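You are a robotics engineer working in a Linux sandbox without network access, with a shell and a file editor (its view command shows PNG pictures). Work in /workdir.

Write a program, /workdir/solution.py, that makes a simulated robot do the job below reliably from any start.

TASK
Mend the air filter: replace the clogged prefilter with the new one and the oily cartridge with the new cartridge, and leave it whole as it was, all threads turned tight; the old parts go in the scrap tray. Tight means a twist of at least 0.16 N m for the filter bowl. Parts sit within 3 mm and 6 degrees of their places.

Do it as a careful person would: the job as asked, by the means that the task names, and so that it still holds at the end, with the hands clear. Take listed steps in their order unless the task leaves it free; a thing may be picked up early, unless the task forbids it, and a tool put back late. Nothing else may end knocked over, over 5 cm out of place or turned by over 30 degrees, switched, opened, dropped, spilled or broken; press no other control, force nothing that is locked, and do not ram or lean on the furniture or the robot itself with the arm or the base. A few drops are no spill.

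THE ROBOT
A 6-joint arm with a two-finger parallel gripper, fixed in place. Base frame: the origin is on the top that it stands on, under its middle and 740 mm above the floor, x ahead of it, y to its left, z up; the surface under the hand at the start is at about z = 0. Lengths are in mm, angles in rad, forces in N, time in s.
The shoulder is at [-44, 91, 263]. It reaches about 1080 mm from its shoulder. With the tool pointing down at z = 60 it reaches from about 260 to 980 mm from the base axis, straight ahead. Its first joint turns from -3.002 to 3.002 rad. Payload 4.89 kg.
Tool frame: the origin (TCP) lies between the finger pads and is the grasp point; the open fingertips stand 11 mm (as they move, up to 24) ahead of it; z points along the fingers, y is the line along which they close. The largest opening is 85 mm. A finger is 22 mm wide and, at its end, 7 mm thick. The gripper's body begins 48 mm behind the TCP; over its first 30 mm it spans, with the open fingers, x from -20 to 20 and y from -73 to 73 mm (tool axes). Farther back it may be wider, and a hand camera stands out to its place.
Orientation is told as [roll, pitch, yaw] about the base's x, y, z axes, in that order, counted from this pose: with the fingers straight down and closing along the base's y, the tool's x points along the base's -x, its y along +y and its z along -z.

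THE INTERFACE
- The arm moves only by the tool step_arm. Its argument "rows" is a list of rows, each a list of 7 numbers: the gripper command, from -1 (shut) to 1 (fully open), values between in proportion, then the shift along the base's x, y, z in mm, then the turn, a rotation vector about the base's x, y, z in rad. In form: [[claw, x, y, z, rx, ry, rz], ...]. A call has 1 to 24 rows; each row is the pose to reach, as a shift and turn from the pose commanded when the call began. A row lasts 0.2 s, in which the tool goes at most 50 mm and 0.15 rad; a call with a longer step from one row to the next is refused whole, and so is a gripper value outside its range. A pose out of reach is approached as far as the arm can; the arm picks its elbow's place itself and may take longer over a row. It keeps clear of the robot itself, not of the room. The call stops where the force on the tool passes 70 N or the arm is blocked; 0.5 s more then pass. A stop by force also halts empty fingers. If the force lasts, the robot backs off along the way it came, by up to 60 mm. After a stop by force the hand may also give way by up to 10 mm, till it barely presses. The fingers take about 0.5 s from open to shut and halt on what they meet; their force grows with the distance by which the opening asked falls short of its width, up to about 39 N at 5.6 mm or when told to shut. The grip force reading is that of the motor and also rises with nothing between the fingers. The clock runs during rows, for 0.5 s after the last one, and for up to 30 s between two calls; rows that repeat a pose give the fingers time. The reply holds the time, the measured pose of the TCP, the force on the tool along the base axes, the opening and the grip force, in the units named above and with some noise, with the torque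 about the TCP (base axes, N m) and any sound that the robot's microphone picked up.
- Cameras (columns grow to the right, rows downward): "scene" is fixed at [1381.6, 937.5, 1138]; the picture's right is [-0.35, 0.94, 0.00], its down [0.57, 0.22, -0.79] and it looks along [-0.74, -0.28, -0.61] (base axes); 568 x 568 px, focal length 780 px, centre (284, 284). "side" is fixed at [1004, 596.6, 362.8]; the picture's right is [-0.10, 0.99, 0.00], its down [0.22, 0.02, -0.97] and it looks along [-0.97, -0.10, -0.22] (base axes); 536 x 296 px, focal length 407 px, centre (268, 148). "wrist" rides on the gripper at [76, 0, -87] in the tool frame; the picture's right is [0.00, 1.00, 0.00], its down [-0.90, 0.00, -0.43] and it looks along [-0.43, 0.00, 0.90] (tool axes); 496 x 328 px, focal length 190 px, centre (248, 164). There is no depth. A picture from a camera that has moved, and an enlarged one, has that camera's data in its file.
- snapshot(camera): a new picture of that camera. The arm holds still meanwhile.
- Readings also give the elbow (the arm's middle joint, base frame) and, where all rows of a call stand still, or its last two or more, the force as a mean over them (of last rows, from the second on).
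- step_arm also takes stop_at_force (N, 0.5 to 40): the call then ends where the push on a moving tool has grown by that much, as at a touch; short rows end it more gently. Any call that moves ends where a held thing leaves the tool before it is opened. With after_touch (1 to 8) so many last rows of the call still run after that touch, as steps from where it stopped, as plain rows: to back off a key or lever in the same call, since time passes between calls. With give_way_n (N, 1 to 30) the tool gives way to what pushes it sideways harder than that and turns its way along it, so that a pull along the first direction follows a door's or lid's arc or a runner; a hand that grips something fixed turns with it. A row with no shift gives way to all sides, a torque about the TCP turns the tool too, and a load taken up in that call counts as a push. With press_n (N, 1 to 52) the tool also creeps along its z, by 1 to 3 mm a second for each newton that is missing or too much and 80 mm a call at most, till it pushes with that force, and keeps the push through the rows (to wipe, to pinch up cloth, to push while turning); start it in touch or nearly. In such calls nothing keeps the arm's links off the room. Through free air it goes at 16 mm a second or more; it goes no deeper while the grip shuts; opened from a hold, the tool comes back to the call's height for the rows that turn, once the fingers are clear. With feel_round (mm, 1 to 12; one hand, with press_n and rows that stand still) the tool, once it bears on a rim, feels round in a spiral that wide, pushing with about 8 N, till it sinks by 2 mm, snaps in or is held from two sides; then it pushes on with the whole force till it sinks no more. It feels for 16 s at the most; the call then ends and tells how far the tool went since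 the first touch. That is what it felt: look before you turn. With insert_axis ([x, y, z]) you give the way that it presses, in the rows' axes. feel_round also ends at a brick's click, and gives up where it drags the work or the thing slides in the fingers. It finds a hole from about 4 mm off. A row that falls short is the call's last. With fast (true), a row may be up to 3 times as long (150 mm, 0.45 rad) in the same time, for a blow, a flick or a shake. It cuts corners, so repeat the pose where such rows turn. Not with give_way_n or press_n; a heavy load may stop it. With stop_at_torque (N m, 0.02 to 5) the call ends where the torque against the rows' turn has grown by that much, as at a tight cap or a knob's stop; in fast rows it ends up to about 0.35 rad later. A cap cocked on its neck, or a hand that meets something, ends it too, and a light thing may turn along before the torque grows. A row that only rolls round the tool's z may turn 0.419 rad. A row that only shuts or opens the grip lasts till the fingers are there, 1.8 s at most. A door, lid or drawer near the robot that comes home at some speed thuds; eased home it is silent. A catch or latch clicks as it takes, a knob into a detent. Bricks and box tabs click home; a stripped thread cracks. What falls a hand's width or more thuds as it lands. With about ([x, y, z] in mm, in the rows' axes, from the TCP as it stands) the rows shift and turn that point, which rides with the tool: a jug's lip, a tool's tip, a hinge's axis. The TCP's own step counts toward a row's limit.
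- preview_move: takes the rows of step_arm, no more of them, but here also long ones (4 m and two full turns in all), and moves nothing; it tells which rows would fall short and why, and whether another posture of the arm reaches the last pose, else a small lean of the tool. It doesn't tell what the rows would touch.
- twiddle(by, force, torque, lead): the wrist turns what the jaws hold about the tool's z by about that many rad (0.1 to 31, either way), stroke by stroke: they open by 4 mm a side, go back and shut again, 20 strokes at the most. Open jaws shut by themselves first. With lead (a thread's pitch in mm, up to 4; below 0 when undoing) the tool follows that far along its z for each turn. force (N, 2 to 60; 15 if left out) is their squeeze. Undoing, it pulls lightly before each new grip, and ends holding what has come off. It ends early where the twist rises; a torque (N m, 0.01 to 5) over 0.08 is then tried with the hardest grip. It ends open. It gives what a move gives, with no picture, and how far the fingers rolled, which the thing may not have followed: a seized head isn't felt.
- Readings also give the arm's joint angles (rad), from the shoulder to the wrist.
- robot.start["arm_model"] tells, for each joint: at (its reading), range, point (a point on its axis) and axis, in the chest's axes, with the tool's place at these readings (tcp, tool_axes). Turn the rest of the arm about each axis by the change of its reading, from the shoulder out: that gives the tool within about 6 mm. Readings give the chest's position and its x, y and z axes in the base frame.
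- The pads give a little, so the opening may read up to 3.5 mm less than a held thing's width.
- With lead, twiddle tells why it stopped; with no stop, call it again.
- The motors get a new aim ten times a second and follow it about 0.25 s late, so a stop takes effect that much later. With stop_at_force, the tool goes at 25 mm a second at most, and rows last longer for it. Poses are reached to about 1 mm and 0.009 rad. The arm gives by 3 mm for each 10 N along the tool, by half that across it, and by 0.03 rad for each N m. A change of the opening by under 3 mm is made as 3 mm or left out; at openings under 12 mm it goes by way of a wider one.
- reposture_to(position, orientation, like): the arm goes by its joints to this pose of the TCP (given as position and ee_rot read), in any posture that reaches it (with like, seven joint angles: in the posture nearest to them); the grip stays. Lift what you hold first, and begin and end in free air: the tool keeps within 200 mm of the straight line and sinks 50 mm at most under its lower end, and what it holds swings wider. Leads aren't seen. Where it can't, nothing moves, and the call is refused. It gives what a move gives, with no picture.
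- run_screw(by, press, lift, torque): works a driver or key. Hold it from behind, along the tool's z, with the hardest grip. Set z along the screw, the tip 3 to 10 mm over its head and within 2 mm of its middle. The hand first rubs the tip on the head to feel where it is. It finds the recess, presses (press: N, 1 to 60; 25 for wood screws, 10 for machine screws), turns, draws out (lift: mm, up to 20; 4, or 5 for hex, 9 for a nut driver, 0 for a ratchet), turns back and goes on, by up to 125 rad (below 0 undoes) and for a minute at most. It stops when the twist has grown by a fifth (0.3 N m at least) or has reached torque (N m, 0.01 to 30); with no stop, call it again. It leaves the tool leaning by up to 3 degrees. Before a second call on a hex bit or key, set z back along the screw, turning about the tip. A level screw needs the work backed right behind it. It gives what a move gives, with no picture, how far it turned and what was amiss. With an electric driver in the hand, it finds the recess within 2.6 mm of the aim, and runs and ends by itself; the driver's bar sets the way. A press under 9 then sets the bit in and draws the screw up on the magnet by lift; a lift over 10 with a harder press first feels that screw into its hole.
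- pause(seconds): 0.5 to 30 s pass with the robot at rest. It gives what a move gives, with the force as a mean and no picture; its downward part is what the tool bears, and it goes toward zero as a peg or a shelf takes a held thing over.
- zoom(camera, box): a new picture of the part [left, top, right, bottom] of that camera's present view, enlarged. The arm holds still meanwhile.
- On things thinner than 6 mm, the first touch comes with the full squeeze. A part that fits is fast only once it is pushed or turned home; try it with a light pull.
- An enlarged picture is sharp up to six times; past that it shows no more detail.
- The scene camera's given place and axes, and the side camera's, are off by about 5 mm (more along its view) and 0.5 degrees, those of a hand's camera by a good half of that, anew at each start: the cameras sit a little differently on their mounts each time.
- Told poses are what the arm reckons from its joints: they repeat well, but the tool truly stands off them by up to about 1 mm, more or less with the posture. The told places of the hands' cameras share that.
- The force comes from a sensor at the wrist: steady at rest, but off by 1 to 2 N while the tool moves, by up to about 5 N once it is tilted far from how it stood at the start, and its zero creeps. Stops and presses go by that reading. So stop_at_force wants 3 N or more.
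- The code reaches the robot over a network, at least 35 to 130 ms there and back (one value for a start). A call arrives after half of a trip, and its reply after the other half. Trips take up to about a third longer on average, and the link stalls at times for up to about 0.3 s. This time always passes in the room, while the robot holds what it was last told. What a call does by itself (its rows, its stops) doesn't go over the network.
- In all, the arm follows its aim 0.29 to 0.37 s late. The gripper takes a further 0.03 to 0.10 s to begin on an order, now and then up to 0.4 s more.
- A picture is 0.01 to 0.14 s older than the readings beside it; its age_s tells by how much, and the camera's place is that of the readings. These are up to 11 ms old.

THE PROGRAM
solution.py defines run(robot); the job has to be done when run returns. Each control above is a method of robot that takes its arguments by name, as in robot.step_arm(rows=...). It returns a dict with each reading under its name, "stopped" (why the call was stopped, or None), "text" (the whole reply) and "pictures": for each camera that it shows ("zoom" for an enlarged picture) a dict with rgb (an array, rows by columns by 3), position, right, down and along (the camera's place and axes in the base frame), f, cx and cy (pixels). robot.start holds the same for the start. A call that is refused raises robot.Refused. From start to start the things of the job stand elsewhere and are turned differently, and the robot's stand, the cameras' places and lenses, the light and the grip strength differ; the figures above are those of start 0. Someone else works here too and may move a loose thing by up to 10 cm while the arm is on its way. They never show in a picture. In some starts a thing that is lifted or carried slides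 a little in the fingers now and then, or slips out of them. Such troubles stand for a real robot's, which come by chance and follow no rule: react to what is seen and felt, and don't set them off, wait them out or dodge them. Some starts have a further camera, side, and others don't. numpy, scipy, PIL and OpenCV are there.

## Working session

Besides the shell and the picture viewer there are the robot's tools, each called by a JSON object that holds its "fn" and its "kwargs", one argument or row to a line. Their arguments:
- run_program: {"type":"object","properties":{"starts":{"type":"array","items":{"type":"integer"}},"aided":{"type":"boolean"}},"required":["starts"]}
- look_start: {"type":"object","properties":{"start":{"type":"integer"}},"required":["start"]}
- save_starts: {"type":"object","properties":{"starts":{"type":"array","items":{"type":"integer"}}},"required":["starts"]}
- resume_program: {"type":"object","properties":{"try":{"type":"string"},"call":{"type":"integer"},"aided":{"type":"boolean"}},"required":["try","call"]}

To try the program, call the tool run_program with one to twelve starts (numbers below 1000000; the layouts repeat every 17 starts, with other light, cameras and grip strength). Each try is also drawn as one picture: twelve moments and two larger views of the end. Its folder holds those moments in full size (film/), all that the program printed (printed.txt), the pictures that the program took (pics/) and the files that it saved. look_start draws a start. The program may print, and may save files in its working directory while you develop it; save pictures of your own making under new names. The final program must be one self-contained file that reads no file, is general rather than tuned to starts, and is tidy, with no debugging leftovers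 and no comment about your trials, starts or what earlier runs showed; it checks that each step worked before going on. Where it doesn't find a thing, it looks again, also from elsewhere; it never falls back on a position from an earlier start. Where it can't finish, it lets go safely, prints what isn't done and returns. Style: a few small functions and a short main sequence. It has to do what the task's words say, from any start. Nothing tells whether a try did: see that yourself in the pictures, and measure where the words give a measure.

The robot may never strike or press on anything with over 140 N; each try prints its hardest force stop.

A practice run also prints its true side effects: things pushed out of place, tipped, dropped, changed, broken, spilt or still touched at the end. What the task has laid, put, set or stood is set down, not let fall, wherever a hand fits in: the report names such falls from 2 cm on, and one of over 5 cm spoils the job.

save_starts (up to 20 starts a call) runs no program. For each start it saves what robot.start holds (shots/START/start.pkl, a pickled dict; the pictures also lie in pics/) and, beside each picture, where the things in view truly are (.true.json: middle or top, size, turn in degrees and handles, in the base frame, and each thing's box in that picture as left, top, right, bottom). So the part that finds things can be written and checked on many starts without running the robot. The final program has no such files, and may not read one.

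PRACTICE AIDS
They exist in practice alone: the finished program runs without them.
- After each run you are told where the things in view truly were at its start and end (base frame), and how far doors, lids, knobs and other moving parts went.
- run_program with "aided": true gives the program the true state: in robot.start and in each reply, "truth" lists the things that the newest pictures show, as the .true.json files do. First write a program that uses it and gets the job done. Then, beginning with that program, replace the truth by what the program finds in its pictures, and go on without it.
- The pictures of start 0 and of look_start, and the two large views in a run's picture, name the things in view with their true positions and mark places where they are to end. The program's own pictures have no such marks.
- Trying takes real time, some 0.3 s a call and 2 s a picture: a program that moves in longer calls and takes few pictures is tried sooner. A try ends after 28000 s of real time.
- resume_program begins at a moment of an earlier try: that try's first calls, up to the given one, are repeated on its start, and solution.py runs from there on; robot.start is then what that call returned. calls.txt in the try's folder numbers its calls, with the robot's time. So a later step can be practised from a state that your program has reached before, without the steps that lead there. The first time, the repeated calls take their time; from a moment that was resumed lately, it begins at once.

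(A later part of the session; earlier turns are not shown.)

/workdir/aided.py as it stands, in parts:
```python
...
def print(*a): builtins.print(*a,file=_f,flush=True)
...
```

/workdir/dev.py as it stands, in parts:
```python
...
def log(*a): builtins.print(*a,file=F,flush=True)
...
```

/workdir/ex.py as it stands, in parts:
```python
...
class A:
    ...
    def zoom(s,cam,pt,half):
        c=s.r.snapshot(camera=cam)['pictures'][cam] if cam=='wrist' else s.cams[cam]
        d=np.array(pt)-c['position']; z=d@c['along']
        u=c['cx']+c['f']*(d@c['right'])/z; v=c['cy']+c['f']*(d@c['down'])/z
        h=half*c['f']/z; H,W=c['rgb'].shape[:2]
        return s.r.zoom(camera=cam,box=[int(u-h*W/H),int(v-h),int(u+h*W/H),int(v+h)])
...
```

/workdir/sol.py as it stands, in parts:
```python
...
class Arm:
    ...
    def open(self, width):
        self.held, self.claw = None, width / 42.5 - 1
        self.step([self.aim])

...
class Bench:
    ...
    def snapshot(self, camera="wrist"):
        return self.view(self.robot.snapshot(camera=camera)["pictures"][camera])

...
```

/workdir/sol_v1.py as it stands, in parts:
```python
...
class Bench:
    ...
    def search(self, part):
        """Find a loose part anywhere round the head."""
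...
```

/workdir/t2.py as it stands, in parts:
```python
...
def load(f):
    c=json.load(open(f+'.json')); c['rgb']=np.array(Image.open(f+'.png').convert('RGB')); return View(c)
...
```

```bash
cd /workdir && grep -h "pull_off" runs/029_start64/out.txt | grep put_aside | cut -c1-200; echo; sed -n 70,95p runs/029_start59/out.txt | cut -c1-220; grep -n " S .*locate>sight" runs/029_start59/out.txt | cut -c1-220; echo; python - <<'EOF'
import glob,re,collections
rows=[]
for f in sorted(glob.glob('runs/0[12]*_start*/out.txt')):
    L=[l for l in open(f) if 'put_aside' in l and 'pull_off' in l]
    seq=[];cur=[]
    for l in L:
        m=re.search(r't [\d.]+ (\[.*?\]) \[.*?\] F (\[.*?\])',l)
        if not m: continue
        z=eval(m[1])[2];F=eval(m[2])[2]
        if 'close_on' in l: cur=[]; seq.append(cur)
        cur.append((z,F))
    for c in seq:
        rows.append((min(F for z,F in c),f[5:17],[(round(z-c[0][0],1),F) for z,F in c]))
rows.sort()
for r in rows[:14]: print(r)
print(len(rows))
EOF
```

```text
94 M put_aside>pick_up>take_from_post>pull_off>close_on 1  t 150.5 [392.4, -213.1, 126.9] [0.005, -0.002, 3.14] F [0.7, -2.0, 1.5] T 0.0 w 20.9 j 2.229   
95 M put_aside>pick_up>take_from_post>pull_off 3  t 151.7 [392.3, -213.2, 126.9] [0.003, -0.002, 3.14] F [1.4, -1.0, -5.5] T -0.01 w 20.9 j 2.229   
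96 M put_aside>pick_up>take_from_post>pull_off 3  t 153.0 [392.3, -213.3, 130.9] [0.003, 0.0, 3.14] F [0.5, 0.8, 0.5] T -0.01 w 20.9 j 2.229  pop 
97 M put_aside>pick_up>take_from_post>pull_off 3  t 154.2 [392.5, -213.4, 132.7] [0.003, -0.002, 3.14] F [0.0, 0.5, -0.3] T -0.01 w 20.9 j 2.229   
325 M put_aside>pick_up>take_from_post>pull_off>close_on 1  t 560.3 [309.2, -213.6, 127.1] [0.004, 0.0, 0.002] F [0.0, 3.0, 0.8] T -0.03 w 20.9 j -1.131   
326 M put_aside>pick_up>take_from_post>pull_off 3  t 561.5 [309.2, -213.7, 127.1] [0.004, 0.001, 0.002] F [-0.9, 2.3, -5.3] T -0.04 w 20.9 j -1.131   
327 M put_aside>pick_up>take_from_post>pull_off 3  t 562.8 [309.1, -213.6, 127.1] [0.002, 0.0, 0.002] F [1.2, -1.0, -13.3] T -0.02 w 20.9 j -1.131   
328 M put_aside>pick_up>take_from_post>pull_off 3  t 564.0 [309.7, -213.9, 133.0] [0.0, 0.0, 0.002] F [0.7, 1.1, -0.2] T -0.03 w 20.9 j -1.129  pop 

77 M put_aside>pick_up>take_from_post>unscrew>pull_test 2  t 124.2 [173.4, 475.2, 123.9] [-0.002, 0.002, -2.377] F [-0.3, -0.4, -0.5] T 0.0 w 46.0 j -2.848   
79 M put_aside>park>pose_over>travel>rise>go 8  t 126.0 [172.8, 474.2, 221.4] [0.003, 0.002, -2.377] F [-0.2, -0.5, -0.4] T 0.0 w 31.5 j -2.845 STOP stopped in row 6: the held thing left the tool; the commanded pose is  
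79 SAY Trying again: the bowl slipped out of the fingers.
81 M put_aside>pick_up>locate>overviews>look_down_on>travel>go 15  t 129.8 [149.3, 558.6, 339.6] [0.0, 0.002, 2.355] F [-0.3, -0.1, 0.2] T 0.01 w 0.0 j -1.18   
82 P put_aside>pick_up>locate>overviews>look_down_on>snapshot
83 S put_aside>pick_up>locate>examine foot [150.51 452.64   6.  ] moved [9.4  7.75] score 0.22 ('baffle', array([-22.49, -22.36]), 0)
84 L put_aside>pick_up>locate>examine foot [189.04 497.7   34.16] axis [-0.75 -0.66 -0.07] score 0.24 ('baffle', array([-19.59,  -8.54, -76.17]), 0)
84 L put_aside>pick_up>locate>examine foot [195.29 493.93  39.72] axis [-0.71 -0.68 -0.19] score 0.27 ('baffle', array([-11.51, -13.2 , -76.31]), 0)
85 S put_aside>pick_up>locate>examine foot [255.4  558.53   6.  ] moved [-7.7  -8.35] score 0.22 ('baffle', array([22.4 , 24.53]), 0)
86 L put_aside>pick_up>locate>examine foot [211.96 515.41  34.16] axis [ 0.71  0.7  -0.07] score 0.24 ('baffle', array([ 12.7 ,  14.68, -76.17]), 0)
86 L put_aside>pick_up>locate>examine foot [212.72 515.48  39.72] axis [ 0.7   0.69 -0.19] score 0.25 ('baffle', array([ 12.92,  14.22, -76.31]), 0)
88 M put_aside>pick_up>locate>overviews>look_down_on>travel>go 20  t 141.7 [243.4, 465.3, 340.3] [0.004, 0.003, -0.378] F [-0.9, 0.1, 0.4] T 0.0 w 0.0 j 1.3   
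89 M put_aside>pick_up>locate>overviews>look_down_on>travel>go 6  t 143.5 [256.9, 451.2, 340.2] [0.002, 0.004, -0.787] F [-0.7, 0.2, -0.1] T 0.0 w 0.0 j 1.669   
90 P put_aside>pick_up>locate>overviews>look_down_on>snapshot
91 S put_aside>pick_up>locate>examine foot [150.14 452.39   6.  ] moved [7.05 9.5 ] score 0.19 ('baffle', array([-22.86, -22.61]), 0)
92 L put_aside>pick_up>locate>examine foot [203.94 497.37  34.16] axis [-0.75 -0.66 -0.07] score 0.22 ('baffle', array([ -4.68,  -8.88, -76.17]), 0)
92 L put_aside>pick_up>locate>examine foot [196.77 490.85  39.72] axis [-0.74 -0.65 -0.19] score 0.24 ('baffle', array([-11.29, -14.9 , -76.31]), 0)
93 S put_aside>pick_up>locate>examine foot [255.07 558.34   6.  ] moved [-8.   -8.55] score 0.22 ('baffle', array([22.07, 24.34]), 0)
94 L put_aside>pick_up>locate>examine foot [213.59 512.55  34.16] axis [ 0.65  0.75 -0.07] score 0.25 ('baffle', array([ 11.56,  14.41, -76.17]), 0)
94 L put_aside>pick_up>locate>examine foot [205.56 514.11  39.72] axis [ 0.73  0.66 -0.19] score 0.26 ('baffle', array([  7.05,  11.5 , -76.31]), 0)
96 M put_aside>pick_up>locate>overviews>look_down_on>travel>go 4  t 152.0 [256.9, 451.2, 340.1] [0.002, 0.004, -0.787] F [-0.4, 0.3, -0.1] T 0.0 w 0.0 j 1.669   
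97 P put_aside>pick_up>locate>overviews>look_down_on>snapshot
98 S put_aside>pick_up>locate>examine foot [255.07 558.32   6.  ] moved [-8.   -8.55] score 0.21 ('baffle', array([22.07, 24.32]), 0)
99 L put_aside>pick_up>locate>examine foot [211.47 514.78  34.16] axis [ 0.71  0.7  -0.07] score 0.24 ('baffle', array([ 12.2 ,  14.05, -76.17]), 0)
99 L put_aside>pick_up>locate>examine foot [207.84 511.58  39.72] axis [ 0.7   0.69 -0.19] score 0.26 ('baffle', array([  8.05,  10.32, -76.31]), 0)
100 S put_aside>pick_up>locate>examine foot [150.34 452.18   6.  ] moved [9.25 7.3 ] score 0.19 ('baffle', array([-22.66, -22.82]), 0)

(-18.1, '020_start9/o', [(0.0, 2.7), (0.0, -2.4), (0.1, -9.1), (0.2, -15.1), (1.6, -17.2), (2.9, -17.4), (5.7, -18.1), (0.2, -3.2)])
(-18.1, '020_start9/o', [(0.0, 4.0), (0.0, -0.5), (0.1, -5.7), (0.1, -10.7), (0.2, -15.0), (1.3, -17.1), (3.7, -17.9), (6.3, -18.1), (0.4, -2.4)])
(-17.8, '020_start9/o', [(0.0, 0.8), (0.0, -3.0), (0.0, -9.0), (0.0, -15.5), (1.6, -17.5), (4.1, -17.8), (11.2, -17.2), (2.0, -9.8)])
(-17.7, '020_start9/o', [(0.0, 3.0), (0.0, -2.7), (0.1, -8.9), (0.1, -15.3), (1.3, -17.3), (3.6, -17.6), (5.3, -17.7), (0.3, -1.9)])
(-17.5, '020_start9/o', [(0.0, 2.1), (0.0, -3.3), (0.1, -9.2), (0.2, -15.7), (1.8, -17.5), (3.9, -17.4), (11.4, -16.8), (2.1, -10.3)])
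(-15.2, '018_start28/', [(0.0, 0.6), (0.0, -2.6), (0.0, -8.6), (0.0, -15.2), (7.6, 0.0)])
(-14.1, '018_start19/', [(0.0, 1.0), (0.0, -5.2), (0.1, -11.1), (0.3, -14.1), (8.0, 0.2)])
(-14.0, '026_start52/', [(0.0, 1.6), (0.0, -2.0), (0.1, -8.1), (0.3, -14.0), (7.4, -0.3)])
(-13.8, '026_start44/', [(0.0, 0.1), (0.0, -6.9), (0.0, -13.8), (6.3, -0.7)])
(-13.4, '026_start51/', [(0.0, 2.1), (0.0, -1.6), (0.0, -7.7), (0.2, -13.4), (7.7, 1.2)])
(-13.3, '029_start64/', [(0.0, 0.8), (0.0, -5.3), (0.0, -13.3), (5.9, -0.2)])
(-13.1, '018_start26/', [(0.0, 0.6), (0.0, -4.0), (0.0, -8.8), (0.1, -13.1), (8.3, -0.3)])
(-13.0, '025_start38/', [(0.0, 1.1), (0.0, -2.5), (0.1, -7.6), (0.1, -13.0), (7.9, -0.7)])
(-13.0, '026_start44/', [(0.0, 0.7), (0.1, -5.9), (0.1, -13.0), (6.2, -0.8)])
112
```

```bash
cd /workdir && grep -n "SAY\|FORCED" runs/020_start9/out.txt | cut -c1-200; grep "pull_off" runs/020_start9/out.txt | cut -c1-190 | head -40; sed -n 85,105p runs/028_start64/calls.txt; ls runs/028_start64/pics | head -50; ls runs | grep "start\(9\|26\|43\|60\|13\|30\|47\|64\)$"
```

```text
96:105 SAY FORCED DROP baffle ['travel', 'rise', 'go']
98:106 SAY Trying again: the baffle slipped out of the fingers.
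157:170 SAY Trying again: the baffle does not come off.
173:185 SAY Trying again: the baffle does not come off.
189:200 SAY Trying again: the baffle does not come off.
205:215 SAY Trying again: the baffle does not come off.
222:231 SAY Stopped, because the baffle does not come off. Not done: replace the prefilter, replace the cartridge.
101 M put_aside>pick_up>take_from_post>pull_off>close_on 1  t 166.3 [263.0, -509.0, 127.9] [-0.005, -0.002, -1.572] F [-0.5, 0.4, 2.5] T 0.01 w 20.7 j 0.136   
102 M put_aside>pick_up>take_from_post>pull_off 3  t 167.6 [263.0, -509.0, 127.9] [-0.005, -0.002, -1.572] F [0.1, -0.1, -2.8] T 0.0 w 20.7 j 0.136   
103 M put_aside>pick_up>take_from_post>pull_off 3  t 168.9 [263.0, -509.0, 127.9] [-0.005, -0.002, -1.572] F [0.2, -0.5, -9.2] T 0.0 w 20.7 j 0.136   
104 M put_aside>pick_up>take_from_post>pull_off 3  t 171.0 [263.3, -508.6, 133.0] [-0.005, -0.005, -1.572] F [-0.7, -2.7, 0.1] T 0.0 w 20.7 j 0.138  pop 
161 M put_aside>pick_up>take_from_post>pull_off>close_on 1  t 220.6 [262.8, -509.7, 128.6] [0.003, 0.0, -1.574] F [1.2, 0.1, 4.0] T 0.0 w 20.7 j 0.133  snap 
162 M put_aside>pick_up>take_from_post>pull_off 3  t 221.8 [262.8, -509.6, 128.6] [0.005, -0.002, -1.574] F [2.6, -2.4, -0.5] T -0.04 w 20.7 j 0.134   
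163 M put_aside>pick_up>take_from_post>pull_off 3  t 223.1 [262.8, -509.6, 128.7] [0.005, -0.002, -1.576] F [2.7, -4.2, -5.7] T -0.05 w 20.7 j 0.134   
164 M put_aside>pick_up>take_from_post>pull_off 3  t 224.4 [262.7, -509.5, 128.7] [0.007, -0.002, -1.576] F [3.0, -5.5, -10.7] T -0.04 w 20.7 j 0.133   
165 M put_aside>pick_up>take_from_post>pull_off 3  t 225.7 [262.6, -509.3, 128.8] [0.004, 0.0, -1.576] F [0.7, -4.1, -15.0] T -0.06 w 20.7 j 0.134   
166 M put_aside>pick_up>take_from_post>pull_off 3  t 226.9 [262.1, -507.8, 129.9] [0.002, 0.003, -1.574] F [0.1, -2.2, -17.1] T -0.01 w 20.7 j 0.134   
167 M put_aside>pick_up>take_from_post>pull_off 3  t 228.2 [262.4, -508.3, 132.3] [0.002, 0.002, -1.574] F [0.0, -2.8, -17.9] T -0.03 w 20.7 j 0.134   
168 M put_aside>pick_up>take_from_post>pull_off 3  t 229.5 [262.3, -508.5, 134.9] [0.004, 0.003, -1.574] F [-0.3, -2.3, -18.1] T -0.05 w 20.7 j 0.134   
169 M put_aside>pick_up>take_from_post>pull_off 8  t 231.8 [262.2, -507.5, 129.0] [0.002, 0.005, -1.574] F [-0.5, 7.5, -2.4] T -0.04 w 20.7 j 0.134   
177 M put_aside>pick_up>take_from_post>pull_off>close_on 1  t 242.6 [262.4, -506.3, 127.9] [0.002, -0.003, -1.576] F [-1.1, 0.3, 2.7] T -0.01 w 20.7 j 0.136   
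178 M put_aside>pick_up>take_from_post>pull_off 3  t 243.9 [262.4, -506.3, 127.9] [0.0, -0.004, -1.578] F [0.1, -0.1, -2.4] T -0.04 w 20.7 j 0.138   
179 M put_aside>pick_up>take_from_post>pull_off 3  t 245.1 [262.4, -506.3, 128.0] [0.002, -0.004, -1.578] F [-0.3, -0.7, -9.1] T -0.05 w 20.7 j 0.138   
180 M put_aside>pick_up>take_from_post>pull_off 3  t 246.4 [262.4, -506.3, 128.1] [0.0, -0.003, -1.576] F [0.1, -0.5, -15.1] T -0.03 w 20.7 j 0.138   
181 M put_aside>pick_up>take_from_post>pull_off 3  t 247.7 [262.3, -506.7, 129.5] [0.0, -0.003, -1.576] F [-0.2, -2.4, -17.2] T -0.04 w 20.7 j 0.138   
182 M put_aside>pick_up>take_from_post>pull_off 3  t 248.9 [262.2, -506.9, 130.8] [0.0, -0.004, -1.578] F [0.2, -2.2, -17.4] T -0.04 w 20.7 j 0.138   
183 M put_aside>pick_up>take_from_post>pull_off 3  t 250.2 [262.0, -506.6, 133.6] [0.002, -0.003, -1.576] F [0.4, -2.4, -18.1] T -0.02 w 20.7 j 0.136   
184 M put_aside>pick_up>take_from_post>pull_off 7  t 252.3 [262.2, -504.2, 128.1] [-0.001, 0.003, -1.576] F [-2.4, 8.7, -3.2] T -0.04 w 20.7 j 0.138   
192 M put_aside>pick_up>take_from_post>pull_off>close_on 1  t 263.3 [262.3, -505.0, 127.7] [0.002, 0.0, -1.572] F [1.0, -0.2, 2.1] T -0.04 w 20.7 j 0.133   
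193 M put_aside>pick_up>take_from_post>pull_off 3  t 264.6 [262.3, -505.0, 127.7] [0.0, 0.0, -1.572] F [0.3, -0.2, -3.3] T -0.04 w 20.7 j 0.133   
194 M put_aside>pick_up>take_from_post>pull_off 3  t 265.9 [262.3, -505.0, 127.8] [0.0, 0.0, -1.572] F [0.2, -0.6, -9.2] T -0.03 w 20.7 j 0.133   
195 M put_aside>pick_up>take_from_post>pull_off 3  t 267.1 [262.3, -505.0, 127.9] [0.002, 0.0, -1.572] F [0.1, -0.5, -15.7] T -0.04 w 20.7 j 0.133   
196 M put_aside>pick_up>take_from_post>pull_off 3  t 268.4 [262.4, -505.4, 129.5] [0.0, 0.0, -1.572] F [0.0, -2.0, -17.5] T -0.04 w 20.7 j 0.133   
197 M put_aside>pick_up>take_from_post>pull_off 3  t 269.7 [262.5, -505.3, 131.6] [0.0, 0.0, -1.571] F [0.0, -2.1, -17.4] T -0.02 w 20.7 j 0.134   
198 M put_aside>pick_up>take_from_post>pull_off 3  t 271.0 [262.0, -505.0, 139.1] [0.0, 0.002, -1.571] F [-0.2, -0.3, -16.8] T -0.01 w 20.7 j 0.133   
199 M put_aside>pick_up>take_from_post>pull_off 7  t 273.0 [262.4, -503.0, 129.8] [-0.002, 0.004, -1.573] F [0.0, 6.1, -10.3] T -0.05 w 20.7 j 0.134   
207 M put_aside>pick_up>take_from_post>pull_off>close_on 1  t 284.1 [262.4, -501.3, 127.9] [0.002, 0.002, -1.573] F [0.0, 1.1, 3.0] T -0.02 w 20.7 j 0.134   
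208 M put_aside>pick_up>take_from_post>pull_off 3  t 285.3 [262.4, -501.3, 127.9] [0.002, 0.002, -1.573] F [0.2, 0.2, -2.7] T -0.02 w 20.7 j 0.134   
209 M put_aside>pick_up>take_from_post>pull_off 3  t 286.6 [262.4, -501.2, 128.0] [0.002, 0.002, -1.573] F [0.1, -0.4, -8.9] T -0.03 w 20.7 j 0.134   
210 M put_aside>pick_up>take_from_post>pull_off 3  t 287.9 [262.4, -501.2, 128.0] [0.0, 0.0, -1.573] F [0.1, -0.3, -15.3] T -0.04 w 20.7 j 0.134   
211 M put_aside>pick_up>take_from_post>pull_off 3  t 289.1 [262.0, -501.9, 129.2] [0.0, 0.002, -1.573] F [-0.1, -1.9, -17.3] T -0.02 w 20.7 j 0.134   
212 M put_aside>pick_up>take_from_post>pull_off 3  t 290.4 [261.9, -501.3, 131.5] [0.002, 0.002, -1.571] F [0.0, -1.6, -17.6] T 0.0 w 20.7 j 0.133   
213 M put_aside>pick_up>take_from_post>pull_off 3  t 291.7 [262.0, -502.0, 133.2] [0.002, 0.0, -1.573] F [0.1, -2.2, -17.7] T -0.04 w 20.7 j 0.134   
214 M put_aside>pick_up>take_from_post>pull_off 7  t 293.8 [262.1, -498.7, 128.2] [-0.002, 0.009, -1.573] F [0.6, 11.5, -1.9] T -0.04 w 20.7 j 0.136   
222 M put_aside>pick_up>take_from_post>pull_off>close_on 1  t 304.6 [262.0, -498.5, 127.7] [0.002, 0.002, -1.572] F [-1.7, 0.3, 0.8] T -0.02 w 20.7 j 0.134   
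223 M put_aside>pick_up>take_from_post>pull_off 3  t 305.9 [262.0, -498.5, 127.7] [0.002, 0.002, -1.572] F [-0.1, -0.1, -3.0] T -0.02 w 20.7 j 0.134   
224 M put_aside>pick_up>take_from_post>pull_off 3  t 307.1 [262.0, -498.5, 127.7] [0.002, 0.002, -1.572] F [0.2, -0.4, -9.0] T -0.03 w 20.7 j 0.134   
85 135.6 s step_arm
86 136.7 s step_arm
87 139.3 s step_arm
88 140.7 s step_arm
89 145.3 s step_arm
90 146.4 s step_arm
91 146.4 s zoom
92 148.1 s step_arm
93 149.5 s step_arm
94 150.6 s step_arm
95 151.8 s step_arm
96 153.0 s step_arm
97 154.3 s step_arm
98 155.5 s step_arm
99 156.7 s step_arm
100 157.9 s step_arm
101 160.0 s step_arm
102 161.8 s step_arm
103 163.9 s step_arm
104 165.1 s step_arm
105 166.5 s step_arm
000_scene.json
000_scene.png
000_side.json
000_side.png
000_wrist.json
000_wrist.png
001_scene.json
001_scene.png
004_wrist.json
004_wrist.png
008_wrist.json
008_wrist.png
010_zoom.json
010_zoom.png
013_zoom.json
013_zoom.png
015_zoom.json
015_zoom.png
018_zoom.json
018_zoom.png
020_zoom.json
020_zoom.png
023_zoom.json
023_zoom.png
026_wrist.json
026_wrist.png
029_wrist.json
029_wrist.png
034_wrist.json
034_wrist.png
037_wrist.json
037_wrist.png
038_zoom.json
038_zoom.png
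042_wrist.json
042_wrist.png
043_zoom.json
043_zoom.png
046_zoom.json
046_zoom.png
102_wrist.json
102_wrist.png
113_zoom.json
113_zoom.png
130_zoom.json
130_zoom.png
147_zoom.json
147_zoom.png
164_zoom.json
164_zoom.png
012_start13
012_start9
018_start26
019_start9
020_start9
021_start9
022_start30
025_start30
026_start43
026_start47
028_start60
028_start64
029_start64
```

```bash
cd /workdir && cat > solution.py <<'EOF'
def run(robot):
    def st(rows,tag='',**k):
        o=robot.step_arm(rows=rows,**k)
        print(tag,o['time_s'],o['position'],o['ee_rot'],'F',o['force'],'T',o['torque'],'w',o['grip_width'],o['grasp_force'],o.get('heard',''),o['stopped'] or '')
        return o
    s=robot.start
    print(s['position'],s['ee_rot'],s['force'],s['grip_width'])
    z0=st([[-1,0,0,0,0,0,0]],'close')['position'][2]
    for i in range(12):
        o=st([[-1,0,0,1,0,0,0]]*2,'up')
        if o['position'][2]>z0+2: break
    robot.zoom(camera='wrist',box=[186,120,310,260])
    robot.snapshot(camera='side')
EOF
```

```text
(no output)
```

{"fn": "resume_program", "kwargs": {
  "try": "028_start64",
  "call": 93,
  "aided": true
}}

```text
start 64: the program ran to its end; ended at 158 s after 10 calls; force stops 0; side effects: f baffle0 is still touched; picture: runs/030_start64/film.png
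truly, at the start (base frame, mm): new prefilter middle [646.0, -272.0, 23.0], turned -40.0 degrees; new cartridge middle [352.0, -354.0, 23.0], turned 69.0 degrees; baffle middle [392.0, -213.0, 107.0], turned 180.0 degrees; filter bowl middle [392.0, -213.0, 104.0], turned 180.0 degrees; baffle middle [308.0, -213.0, 107.0], turned 180.0 degrees; filter bowl middle [308.0, -213.0, 104.0], turned 180.0 degrees; clogged prefilter middle [392.0, -213.0, 82.0], turned -180.0 degrees; oily cartridge middle [308.0, -213.0, 82.0], turned -180.0 degrees; f scrap top [135.0, -323.0, 10.0], turned 180.0 degrees; air filter leaflet middle [321.0, -525.0, 133.0], turned 178.0 degrees; scrap tray middle [135.0, -323.0, 20.0], turned 180.0 degrees
truly, at the end (base frame, mm): new prefilter middle [646.0, -272.0, 23.0], turned -40.0 degrees; new cartridge middle [352.0, -354.0, 23.0], turned 69.0 degrees; baffle middle [391.0, -213.0, 108.0], turned -180.0 degrees; filter bowl middle [555.0, -207.0, 54.0], turned -67.0 degrees; baffle middle [307.0, -213.0, 107.0], turned -180.0 degrees; filter bowl middle [307.0, -213.0, 104.0], turned -180.0 degrees; clogged prefilter middle [391.0, -213.0, 84.0], turned -180.0 degrees; oily cartridge middle [307.0, -213.0, 83.0], turned -180.0 degrees; filter head middle [350.0, -213.0, 58.0], turned -180.0 degrees; air filter board middle [350.0, -258.0, 3.0], turned -180.0 degrees; scrap tray middle [135.0, -323.0, 20.0], turned -180.0 degrees; air filter leaflet middle [321.0, -525.0, 133.0], turned 178.0 degrees
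[392.7, -213.7, 127.1] [-0.004, -0.002, 3.14] [0.8, -0.1, 1.2] 40.8
close 150.6 [392.7, -213.7, 127.1] [-0.004, -0.002, 3.14] F [0.4, 0.0, 0.3] T [0.0, 0.07, 0.0] w 20.9 28.7 pop 
up 151.6 [392.7, -213.2, 127.3] [-0.005, -0.002, 3.141] F [1.1, 1.8, -0.2] T [0.02, 0.1, 0.0] w 20.9 28.8 snap 
up 152.6 [392.6, -213.3, 127.3] [-0.005, 0.002, 3.141] F [4.7, 1.7, -4.2] T [-0.01, 0.07, 0.0] w 20.9 28.9  
up 153.7 [392.5, -213.3, 127.3] [-0.005, 0.002, 3.141] F [5.5, 1.0, -7.2] T [-0.01, 0.07, -0.01] w 20.9 28.5  
up 154.7 [392.6, -213.2, 127.3] [-0.004, 0.0, 3.14] F [2.3, -0.8, -10.6] T [-0.04, 0.08, 0.0] w 20.9 29.0  
up 155.7 [392.4, -213.6, 127.6] [-0.006, -0.002, 3.14] F [1.6, 1.5, -11.9] T [0.0, 0.1, -0.01] w 20.9 28.7  
up 156.7 [392.0, -213.7, 128.3] [-0.004, -0.002, 3.14] F [0.0, 0.0, -13.3] T [-0.07, 0.07, -0.02] w 20.9 28.8  
up 157.8 [391.4, -213.5, 129.6] [-0.004, -0.003, 3.14] F [-1.5, 0.5, -17.0] T [-0.11, 0.12, -0.01] w 20.9 28.7
```

```bash
cd /workdir && cat > solution.py <<'EOF'
def run(robot):
    def st(rows,tag='',**k):
        o=robot.step_arm(rows=rows,**k)
        print(tag,o['time_s'],o['position'],o['ee_rot'],'F',o['force'],'T',o['torque'],'w',o['grip_width'],o.get('heard',''),o['stopped'] or '')
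        return o
    z0=st([[-1,0,0,0,0,0,0]],'close')['position'][2]
    for i in range(4):
        o=st([[-1,0,0,1,0,0,0]]*2,'up')
    for a in (0.05,0.05,-0.1,-0.1,0.1):
        o=st([[-1,0,0,0,0,0,a]]*2,'twist')
    for a in (0.02,0.02,-0.04,-0.02,-0.02,0.04):
        o=st([[-1,0,0,0,a,0,0]]*2,'rock x')
    for a in (0.02,0.02,-0.04,-0.02,-0.02,0.04):
        o=st([[-1,0,0,0,0,a,0]]*2,'rock y')
EOF
```

```text
(no output)
```

{"fn": "resume_program", "kwargs": {
  "try": "028_start64",
  "call": 93,
  "aided": true
}}

```text
start 64: the program ran to its end; ended at 172 s after 22 calls; force stops 0; side effects: f baffle0 is still touched; picture: runs/031_start64/film.png
truly, at the start (base frame, mm): new prefilter middle [646.0, -272.0, 23.0], turned -40.0 degrees; new cartridge middle [352.0, -354.0, 23.0], turned 69.0 degrees; baffle middle [392.0, -213.0, 107.0], turned 180.0 degrees; filter bowl middle [392.0, -213.0, 104.0], turned 180.0 degrees; baffle middle [308.0, -213.0, 107.0], turned 180.0 degrees; filter bowl middle [308.0, -213.0, 104.0], turned 180.0 degrees; clogged prefilter middle [392.0, -213.0, 82.0], turned -180.0 degrees; oily cartridge middle [308.0, -213.0, 82.0], turned -180.0 degrees; f scrap top [135.0, -323.0, 10.0], turned 180.0 degrees; air filter leaflet middle [321.0, -525.0, 133.0], turned 178.0 degrees; scrap tray middle [135.0, -323.0, 20.0], turned 180.0 degrees
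truly, at the end (base frame, mm): new prefilter middle [646.0, -272.0, 23.0], turned -40.0 degrees; new cartridge middle [352.0, -354.0, 23.0], turned 69.0 degrees; baffle middle [392.0, -213.0, 107.0], turned -178.0 degrees; filter bowl middle [555.0, -207.0, 54.0], turned -67.0 degrees; baffle middle [308.0, -213.0, 107.0], turned -180.0 degrees; filter bowl middle [308.0, -213.0, 104.0], turned -180.0 degrees; clogged prefilter middle [392.0, -213.0, 82.0], turned -180.0 degrees; oily cartridge middle [308.0, -213.0, 82.0], turned -180.0 degrees; filter head middle [350.0, -213.0, 57.0], turned -180.0 degrees; air filter board middle [350.0, -258.0, 3.0], turned -180.0 degrees; scrap tray middle [135.0, -323.0, 20.0], turned -180.0 degrees; air filter leaflet middle [321.0, -525.0, 133.0], turned 178.0 degrees
close 150.6 [392.7, -213.7, 127.1] [-0.004, -0.002, 3.14] F [0.4, 0.0, 0.3] T [0.0, 0.07, 0.0] w 20.9 pop 
up 151.6 [392.7, -213.2, 127.3] [-0.005, -0.002, 3.141] F [1.1, 1.8, -0.2] T [0.02, 0.1, 0.0] w 20.9 snap 
up 152.6 [392.6, -213.3, 127.3] [-0.005, 0.002, 3.141] F [4.7, 1.7, -4.2] T [-0.01, 0.07, 0.0] w 20.9  
up 153.7 [392.5, -213.3, 127.3] [-0.005, 0.002, 3.141] F [5.2, 0.9, -7.1] T [-0.01, 0.01, 0.01] w 20.9  
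up 154.7 [392.6, -213.2, 127.3] [-0.004, 0.0, 3.14] F [2.3, -0.8, -10.7] T [-0.04, 0.08, 0.0] w 20.9  
twist 155.7 [392.3, -213.3, 127.5] [-0.006, 0.004, -3.098] F [3.9, 0.9, -9.8] T [0.0, 0.02, -0.06] w 20.9  
twist 156.7 [392.4, -213.2, 127.3] [-0.005, 0.004, -3.049] F [2.1, 0.2, -10.7] T [-0.11, 0.13, -0.04] w 20.9  
twist 157.8 [392.4, -213.2, 127.5] [-0.006, 0.003, -3.138] F [1.2, 0.0, -10.1] T [-0.1, 0.11, 0.03] w 20.9  
twist 158.8 [392.2, -213.2, 127.6] [-0.005, 0.004, 3.04] F [0.3, 0.4, -6.7] T [-0.1, 0.08, 0.03] w 20.9  
twist 159.8 [392.2, -213.1, 127.7] [-0.005, 0.003, 3.138] F [0.1, 0.0, -7.7] T [-0.1, -0.05, -0.03] w 20.9  
rock x 160.8 [392.1, -213.3, 127.8] [-0.015, 0.003, 3.137] F [0.5, 0.1, -7.0] T [-0.19, 0.06, -0.02] w 20.9  
rock x 161.9 [392.1, -213.9, 128.1] [-0.039, 0.002, 3.137] F [0.0, -0.7, -7.0] T [-0.22, 0.0, 0.0] w 20.9  
rock x 162.9 [392.4, -213.1, 128.4] [-0.007, 0.0, 3.136] F [0.6, 0.3, -6.6] T [0.05, 0.08, -0.02] w 20.9  
rock x 163.9 [392.5, -212.8, 128.6] [0.013, -0.002, -3.14] F [-0.1, 3.8, -6.6] T [0.06, 0.16, -0.06] w 20.9  
rock x 165.1 [392.4, -212.6, 128.8] [0.028, 0.0, -3.14] F [1.6, 5.5, -3.2] T [0.16, 0.11, -0.04] w 20.9  
rock x 166.1 [392.3, -213.3, 128.9] [-0.003, 0.001, -3.14] F [0.4, 1.5, -4.4] T [-0.13, 0.13, -0.03] w 20.9  
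rock y 167.1 [392.6, -213.3, 129.0] [-0.001, -0.016, -3.142] F [4.7, 1.8, -4.9] T [-0.03, -0.02, -0.01] w 20.9  
rock y 168.1 [392.8, -213.3, 129.0] [-0.003, -0.032, -3.142] F [3.7, 2.8, -4.7] T [-0.06, -0.01, 0.0] w 20.9  
rock y 169.2 [392.4, -213.2, 129.1] [0.0, -0.002, 3.142] F [1.4, 0.7, -3.8] T [-0.08, 0.12, 0.0] w 20.9  
rock y 170.2 [392.0, -213.3, 129.1] [-0.003, 0.014, 3.141] F [-1.2, 2.4, -3.2] T [0.08, 0.14, 0.0] w 20.9  
rock y 171.2 [391.3, -213.4, 129.3] [-0.004, 0.04, 3.14] F [-1.6, 2.9, -3.5] T [-0.07, 0.12, -0.01] w 20.9  
rock y 172.2 [392.3, -213.5, 129.3] [-0.005, 0.002, 3.14] F [0.4, 3.3, -3.8] T [-0.01, 0.08, -0.01] w 20.9
```

```bash
cd /workdir && cat > solution.py <<'EOF'
def run(robot):
    def st(rows,tag='',**k):
        o=robot.step_arm(rows=rows,**k)
        print(tag,o['time_s'],o['position'],o['ee_rot'],'F',o['force'],'T',o['torque'],'w',o['grip_width'],o.get('heard',''),o['stopped'] or '')
        return o
    st([[-1,0,0,0,0,0,0]]+[[-1,0,0,z,0,0,0] for z in (2,4,6,8,10)],'close+lift')
    for rep in range(2):
        st([[-1,0,0,-z,0,0,0] for z in range(1,12)],'down',stop_at_force=4)
        st([[-1,0,0,0,0,0,0]]*10,'press',press_n=30)
        st([[-1,0,0,0,0,0,0]]*5,'press',press_n=2)
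        st([[-0.1,0,0,0,0,0,0]],'open')
        z0=st([[-1,0,0,0,0,0,0]],'close')['position'][2]
        for i in range(9):
            o=st([[-1,0,0,1,0,0,0]]*2,'up')
            if o['position'][2]>z0+2: break
        if 'pop' not in o.get('heard',''): break
        st([[-1,0,0,4,0,0,0]]*2,'up')
EOF
```

```text
(no output)
```

{"fn": "resume_program", "kwargs": {
  "try": "028_start64",
  "call": 93,
  "aided": true
}}

```text
start 64: the program ran to its end; ended at 170 s after 15 calls; force stops 0; side effects: f baffle0 is still touched; picture: runs/032_start64/film.png
truly, at the start (base frame, mm): new prefilter middle [646.0, -272.0, 23.0], turned -40.0 degrees; new cartridge middle [352.0, -354.0, 23.0], turned 69.0 degrees; baffle middle [392.0, -213.0, 107.0], turned 180.0 degrees; filter bowl middle [392.0, -213.0, 104.0], turned 180.0 degrees; baffle middle [308.0, -213.0, 107.0], turned 180.0 degrees; filter bowl middle [308.0, -213.0, 104.0], turned 180.0 degrees; clogged prefilter middle [392.0, -213.0, 82.0], turned -180.0 degrees; oily cartridge middle [308.0, -213.0, 82.0], turned -180.0 degrees; f scrap top [135.0, -323.0, 10.0], turned 180.0 degrees; air filter leaflet middle [321.0, -525.0, 133.0], turned 178.0 degrees; scrap tray middle [135.0, -323.0, 20.0], turned 180.0 degrees
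truly, at the end (base frame, mm): new prefilter middle [646.0, -272.0, 23.0], turned -40.0 degrees; new cartridge middle [352.0, -354.0, 23.0], turned 69.0 degrees; baffle middle [392.0, -213.0, 110.0], turned -180.0 degrees; filter bowl middle [555.0, -207.0, 54.0], turned -67.0 degrees; baffle middle [308.0, -213.0, 108.0], turned -180.0 degrees; filter bowl middle [308.0, -213.0, 105.0], turned -180.0 degrees; clogged prefilter middle [392.0, -213.0, 85.0], turned -180.0 degrees; oily cartridge middle [308.0, -213.0, 83.0], turned -180.0 degrees; filter head middle [351.0, -213.0, 59.0], turned -180.0 degrees; air filter board middle [350.0, -258.0, 3.0], turned 180.0 degrees; scrap tray middle [135.0, -323.0, 20.0], turned 180.0 degrees; air filter leaflet middle [321.0, -525.0, 133.0], turned 178.0 degrees
close+lift 151.6 [392.6, -213.6, 137.3] [-0.004, -0.002, 3.14] F [0.4, 0.3, -0.9] T [-0.05, 0.06, -0.01] w 20.9 pop 
down 154.2 [392.5, -213.5, 128.4] [-0.004, -0.002, 3.14] F [0.2, 0.2, 0.6] T [-0.04, 0.03, 0.01] w 20.9  stopped in row 11: the force on the tool changed by as much as was asked; the commanded pose now lies on the row's line, as far along as the tool got
press 156.9 [392.9, -213.5, 126.1] [-0.003, 0.002, 3.14] F [-1.5, 7.9, 29.0] T [0.04, 0.12, -0.02] w 20.9 snap 
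press 158.5 [392.9, -213.5, 126.2] [-0.003, 0.002, 3.14] F [3.5, 2.2, 0.5] T [-0.12, 0.0, -0.05] w 20.9  
open 159.5 [391.7, -214.0, 126.4] [-0.003, 0.002, 3.14] F [0.5, 0.0, 0.5] T [0.0, 0.08, -0.01] w 37.9  
close 160.6 [391.7, -213.5, 126.7] [-0.005, 0.002, 3.14] F [1.2, 2.9, 1.8] T [-0.02, 0.14, 0.02] w 20.9  
up 161.6 [391.8, -213.5, 126.7] [-0.005, 0.0, 3.14] F [0.3, 2.8, 0.8] T [0.01, 0.17, 0.02] w 20.9  
up 162.6 [391.8, -213.5, 126.7] [-0.005, 0.0, 3.14] F [0.2, 2.9, 0.7] T [-0.01, 0.18, 0.01] w 20.9  
up 163.6 [391.7, -213.5, 126.7] [-0.003, 0.002, 3.14] F [1.4, 0.1, -3.7] T [-0.03, 0.17, -0.01] w 20.9  
up 164.7 [391.8, -213.3, 126.4] [-0.003, 0.002, 3.14] F [1.5, -0.2, -7.0] T [-0.09, 0.14, 0.01] w 20.9  
up 165.7 [391.9, -213.4, 126.4] [-0.005, 0.0, 3.14] F [-0.2, 2.6, -9.8] T [-0.04, 0.16, 0.0] w 20.9  
up 166.7 [391.6, -213.4, 126.8] [-0.003, 0.0, 3.14] F [0.3, 0.2, -12.8] T [-0.11, 0.15, 0.0] w 20.9  
up 167.8 [391.2, -214.0, 127.6] [-0.005, -0.002, 3.138] F [-1.9, 1.3, -14.1] T [-0.15, 0.15, -0.04] w 20.9  
up 168.8 [391.4, -213.4, 128.4] [-0.003, -0.002, 3.14] F [-2.3, 0.3, -16.3] T [-0.09, 0.14, 0.01] w 20.9  
up 169.8 [391.2, -213.4, 129.7] [-0.003, -0.002, 3.14] F [-2.2, 0.3, -16.7] T [-0.09, 0.15, 0.03] w 20.9
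```

```bash
cd /workdir && grep -h "pull_off>close_on" runs/0[12]*/out.txt | grep -c "put_aside"; grep "close_on" runs/0[12]*/out.txt | grep "pop\|snap" | cut -c1-220; sed -n 96,100p runs/020_start9/out.txt | cut -c1-260; sed -n 140,150p runs/020_start9/out.txt | cut -c1-220; python - <<'EOF'
import pickle
L=pickle.load(open('/workdir/runs/020_start9/log.pkl','rb'))
last=None
for p in L:
    t=[(x['centre'],x['foot_top_z'],x['tilt']) for x in (p['truth'] or []) if x['name']=='baffle']
    if t!=last: print(p['n'],t)
    last=t
EOF
grep -h "snap_on" runs/027_start35/out.txt | cut -c1-220
cat > solution.py <<'EOF'
def run(robot):
    def st(rows,tag='',**k):
        o=robot.step_arm(rows=rows,**k)
        print(tag,o['time_s'],o['position'],'F',o['force'],'w',o['grip_width'],o.get('heard',''))
        return o
    st([[-1,0,0,0,0,0,0]]+[[-1,0,0,z,0,0,0] for z in (2,4,6,8,10)],'close+lift')
    st([[-1,0,0,-z,0,0,0] for z in range(1,8)],'down')
    st([[-0.1,0,0,0,0,0,0]],'open')
    for rep,dy in enumerate((0,0.7,-1.4,0.7)):
        st([[-0.1,0,dy,0,0,0,0]]*2,'shift')
        o=st([[-1,0,0,0,0,0,0]],'close')
        o=st([[-1,0,0,0,0,0,0]]*5,'wait')
        st([[-0.1,0,0,0,0,0,0]],'open')
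    o=st([[-1,0,0,0,0,0,0]],'close')
    for f in (3,6,9,12,15,20,25):
        o=st([[-1,0,0,0,0,0,0]]*8,'press%d'%f,press_n=f)
        if o.get('heard'): break
EOF
```

```text
112
runs/018_start27/out.txt:318 M put_aside>fetch>take_from_post>pull_off>close_on 1  t 532.0 [307.8, -213.5, 126.9] [-0.003, -0.002, 0.002] F [0.4, 1.0, 1.4] T 0.03 w 20.7 j -1.136  pop 
runs/020_start9/out.txt:161 M put_aside>pick_up>take_from_post>pull_off>close_on 1  t 220.6 [262.8, -509.7, 128.6] [0.003, 0.0, -1.574] F [1.2, 0.1, 4.0] T 0.0 w 20.7 j 0.133  snap 
105 SAY FORCED DROP baffle ['travel', 'rise', 'go']
106 M put_aside>park>pose_over>travel>rise>go 9  t 175.3 [263.2, -509.3, 193.0] [0.0, 0.0, -1.573] F [0.1, 0.5, -0.2] T -0.01 w 0.0 j 0.134   
106 SAY Trying again: the baffle slipped out of the fingers.
107 M put_aside>pick_up>locate>overviews>look_down_on>rise>go 11  t 178.2 [263.2, -508.5, 339.7] [0.0, 0.0, -1.573] F [0.2, 0.2, -0.4] T -0.02 w 0.0 j 0.134   
109 M put_aside>pick_up>locate>overviews>look_down_on>travel>go 15  t 181.9 [187.7, -550.6, 340.5] [0.002, -0.003, 3.14] F [0.4, 0.5, -0.1] T -0.01 w 0.0 j 1.56   
154 S put_aside>pick_up>locate foot [ 262.79 -508.24    0.  ] moved [-0.35  0.5 ] score 0.33 ('clogged prefilter', array([-0.21, -0.24]), 0)
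155 S put_aside>pick_up>locate foot [ 262.54 -508.69    0.  ] moved [-0.6   0.05] score 0.61 ('clogged prefilter', array([-0.46, -0.69]), 0)
156 M put_aside>pick_up>take_from_post>open 1  t 214.8 [263.5, -508.4, 189.0] [-0.003, -0.004, -1.574] F [0.1, 0.9, 0.1] T 0.02 w 41.2 j 0.14   
157 M put_aside>pick_up>take_from_post>sight_post>travel>go 4  t 216.3 [263.5, -508.4, 189.0] [-0.003, -0.004, -1.574] F [-0.1, 1.0, 0.0] T 0.02 w 41.2 j 0.14   
158 S put_aside>pick_up>take_from_post>sight_post foot [ 262.44 -508.69    0.  ] moved [-0.7   0.05] score 0.61 ('clogged prefilter', array([-0.56, -0.69]), 0)
159 M put_aside>pick_up>take_from_post>go 5  t 218.0 [262.4, -509.2, 142.0] [0.003, 0.0, -1.574] F [0.1, 0.7, 0.3] T 0.01 w 41.2 j 0.133   
160 M put_aside>pick_up>take_from_post>touch 4 {'stop_at_force': 8} t 219.5 [262.3, -509.2, 126.7] [0.003, 0.002, -1.574] F [0.3, 0.6, -0.2] T 0.0 w 41.2 j 0.133   
161 M put_aside>pick_up>take_from_post>pull_off>close_on 1  t 220.6 [262.8, -509.7, 128.6] [0.003, 0.0, -1.574] F [1.2, 0.1, 4.0] T 0.0 w 20.7 j 0.133  snap 
162 M put_aside>pick_up>take_from_post>pull_off 3  t 221.8 [262.8, -509.6, 128.6] [0.005, -0.002, -1.574] F [2.6, -2.4, -0.5] T -0.04 w 20.7 j 0.134   
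163 M put_aside>pick_up>take_from_post>pull_off 3  t 223.1 [262.8, -509.6, 128.7] [0.005, -0.002, -1.576] F [2.7, -4.2, -5.7] T -0.05 w 20.7 j 0.134   
164 M put_aside>pick_up>take_from_post>pull_off 3  t 224.4 [262.7, -509.5, 128.7] [0.007, -0.002, -1.576] F [3.0, -5.5, -10.7] T -0.04 w 20.7 j 0.133   
1 [([263.0, -508.0, 107.0], [99.0, 114.0], 0), ([263.0, -592.0, 107.0], [99.0, 114.0], 0)]
110 [([263.0, -507.0, 108.0], [101.0, 115.0], 0), ([263.0, -592.0, 107.0], [99.0, 114.0], 0)]
174 [([263.0, -506.0, 107.0], [99.0, 114.0], 0), ([263.0, -590.0, 107.0], [99.0, 114.0], 0)]
189 [([263.0, -504.0, 107.0], [99.0, 114.0], 0), ([263.0, -588.0, 107.0], [99.0, 114.0], 0)]
204 [([263.0, -500.0, 107.0], [99.0, 114.0], 0), ([264.0, -584.0, 107.0], [99.0, 114.0], 0)]
219 [([263.0, -498.0, 107.0], [99.0, 114.0], 0), ([264.0, -582.0, 107.0], [99.0, 114.0], 0)]
159 M mount>snap_on>lower_onto_post>touch 19 {'stop_at_force': 4} t 254.6 [173.9, 474.6, 129.1] [-0.004, 0.0, 0.785] F [1.1, 0.5, 0.6] T 0.01 w 20.3 j 0.274 STOP stopped in row 15: the force on the tool changed by as muc
160 M mount>snap_on>press 10 {'press_n': 30} t 257.3 [173.9, 475.2, 126.2] [-0.002, -0.002, 0.784] F [-3.1, -4.0, 28.6] T -0.02 w 20.3 j 0.276  snap 
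161 M mount>snap_on>press 5 {'press_n': 2} t 259.0 [173.9, 475.2, 126.3] [-0.003, -0.004, 0.784] F [0.8, 2.8, 2.0] T -0.01 w 20.3 j 0.276   
390 M mount>snap_on>lower_onto_post>touch 19 {'stop_at_force': 4} t 682.3 [232.9, 535.1, 133.2] [0.0, -0.002, -2.363] F [1.0, -0.2, -0.5] T 0.01 w 20.6 j -2.902 STOP stopped in row 12: the force on the tool changed by as
391 M mount>snap_on>lower_onto_post>press 2 {'press_n': 10, 'feel_round': 3} t 690.0 [233.2, 534.3, 129.1] [-0.012, 0.003, -2.361] F [0.2, 1.1, 0.7] T 0.0 w 20.6 j -2.911 STOP stopped in row 2: it sank and bears again, o
392 M mount>snap_on>press 10 {'press_n': 30} t 692.8 [233.1, 534.8, 126.2] [-0.01, 0.007, -2.361] F [-3.9, -4.0, 31.5] T -0.03 w 20.3 j -2.908  snap 
393 M mount>snap_on>press 5 {'press_n': 2} t 694.5 [233.1, 534.7, 126.3] [-0.011, 0.005, -2.361] F [0.3, 3.8, 2.1] T -0.03 w 20.3 j -2.908   
```

{"fn": "resume_program", "kwargs": {
  "try": "028_start64",
  "call": 93,
  "aided": true
}}

```text
start 64: the program ran to its end; ended at 186 s after 25 calls; force stops 0; side effects: f baffle0 is still touched; picture: runs/033_start64/film.png
truly, at the start (base frame, mm): new prefilter middle [646.0, -272.0, 23.0], turned -40.0 degrees; new cartridge middle [352.0, -354.0, 23.0], turned 69.0 degrees; baffle middle [392.0, -213.0, 107.0], turned 180.0 degrees; filter bowl middle [392.0, -213.0, 104.0], turned 180.0 degrees; baffle middle [308.0, -213.0, 107.0], turned 180.0 degrees; filter bowl middle [308.0, -213.0, 104.0], turned 180.0 degrees; clogged prefilter middle [392.0, -213.0, 82.0], turned -180.0 degrees; oily cartridge middle [308.0, -213.0, 82.0], turned -180.0 degrees; f scrap top [135.0, -323.0, 10.0], turned 180.0 degrees; air filter leaflet middle [321.0, -525.0,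 133.0], turned 178.0 degrees; scrap tray middle [135.0, -323.0, 20.0], turned 180.0 degrees
truly, at the end (base frame, mm): new prefilter middle [646.0, -272.0, 23.0], turned -40.0 degrees; new cartridge middle [352.0, -354.0, 23.0], turned 69.0 degrees; baffle middle [392.0, -213.0, 107.0], turned 180.0 degrees; filter bowl middle [555.0, -207.0, 54.0], turned -67.0 degrees; baffle middle [308.0, -213.0, 107.0], turned -180.0 degrees; filter bowl middle [308.0, -213.0, 104.0], turned -180.0 degrees; clogged prefilter middle [392.0, -213.0, 82.0], turned -180.0 degrees; oily cartridge middle [308.0, -213.0, 82.0], turned -180.0 degrees; filter head middle [350.0, -213.0, 57.0], turned -180.0 degrees; air filter board middle [350.0, -258.0, 3.0], turned 180.0 degrees; scrap tray middle [135.0, -323.0, 20.0], turned 180.0 degrees; air filter leaflet middle [321.0, -525.0, 133.0], turned 178.0 degrees
close+lift 151.6 [392.6, -213.6, 137.3] F [0.4, 0.3, -0.9] w 20.9 pop
down 153.6 [392.4, -213.4, 130.4] F [0.1, 0.8, 0.5] w 20.9 
open 154.6 [392.4, -213.4, 130.4] F [0.2, 0.8, 0.6] w 38.9 
shift 155.7 [392.4, -213.4, 130.4] F [0.0, 0.8, 0.5] w 38.9 
close 156.7 [392.4, -213.4, 130.5] F [0.3, 0.8, 0.9] w 20.9 
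wait 158.3 [392.4, -213.4, 130.5] F [0.1, 0.8, 1.1] w 20.9 
open 159.3 [392.7, -213.4, 129.6] F [0.0, 0.7, 0.4] w 38.9 
shift 160.4 [392.7, -213.4, 129.6] F [-0.1, 0.4, 0.6] w 38.9 
close 161.6 [392.7, -213.4, 129.8] F [0.2, 0.3, 1.4] w 20.9 
wait 163.2 [392.7, -213.4, 129.8] F [0.1, 0.6, 1.3] w 20.9 
open 164.3 [392.7, -213.3, 129.7] F [0.0, 0.3, 0.7] w 38.9 
shift 165.3 [391.8, -214.9, 129.7] F [-0.5, 0.1, 0.2] w 38.9 
close 166.3 [391.9, -213.5, 129.5] F [0.0, 2.9, 0.4] w 20.9 
wait 167.9 [391.9, -213.6, 129.5] F [-0.2, 3.0, 0.0] w 20.9 
open 169.0 [392.5, -214.7, 130.5] F [0.2, 0.3, 0.1] w 38.9 
shift 170.0 [392.1, -213.8, 130.5] F [0.6, 0.4, 0.0] w 38.9 
close 171.0 [392.1, -213.7, 130.6] F [0.7, 1.0, 1.0] w 20.9 
wait 172.7 [392.1, -213.7, 130.6] F [0.7, 1.1, 0.9] w 20.9 
open 173.7 [392.0, -213.9, 129.5] F [0.2, 0.4, 0.3] w 38.9 
close 174.7 [392.0, -213.8, 129.8] F [0.5, 0.5, 0.3] w 20.9 
press3 176.9 [392.1, -213.9, 129.7] F [0.4, 0.7, 2.8] w 20.9 
press6 179.2 [392.2, -213.9, 129.6] F [-0.1, 1.5, 5.6] w 20.9 
press9 181.4 [392.3, -213.9, 129.5] F [-0.5, 2.2, 8.9] w 20.9 
press12 183.6 [392.5, -213.9, 129.4] F [-0.9, 2.6, 11.8] w 20.9 
press15 185.8 [392.2, -213.6, 128.6] F [-1.8, 3.3, 15.5] w 20.9 snap
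```

```bash
cd /workdir && cat > solution.py <<'EOF'
def run(robot):
    def st(rows,tag='',**k):
        o=robot.step_arm(rows=rows,**k)
        print(tag,o['time_s'],o['position'],'F',o['force'],'w',o['grip_width'],o.get('heard',''),o['stopped'] or '')
        return o
    z0=st([[-1,0,0,0,0,0,0]],'close')['position'][2]
    st([[-1,0,0,0,0,0,0]]*3,'wait')
    for h in (10,16,24,36):
        o=st([[-1,0,0,h,0,0,0],[-1,0,0,h*0.7,0,0,0],[-1,0,0,h*0.4,0,0,0],[-1,0,0,4,0,0,0],[-1,0,0,4,0,0,0]],'jerk%d'%h,fast=True)
        if 'pop' in o.get('heard',''): break
        st([[-1,0,0,-2,0,0,0],[-1,0,0,-4,0,0,0]],'back')
        st([[-0.1,0,0,0,0,0,0]],'open')
        p=st([[-0.1,0,0,0,0,0,0]],'open')['position']
        st([[-0.1,392.3-p[0],-213.2-p[1],127.2-p[2],0,0,0]]*2,'centre')
        st([[-1,0,0,0,0,0,0]],'close')
EOF
```

```text
(no output)
```

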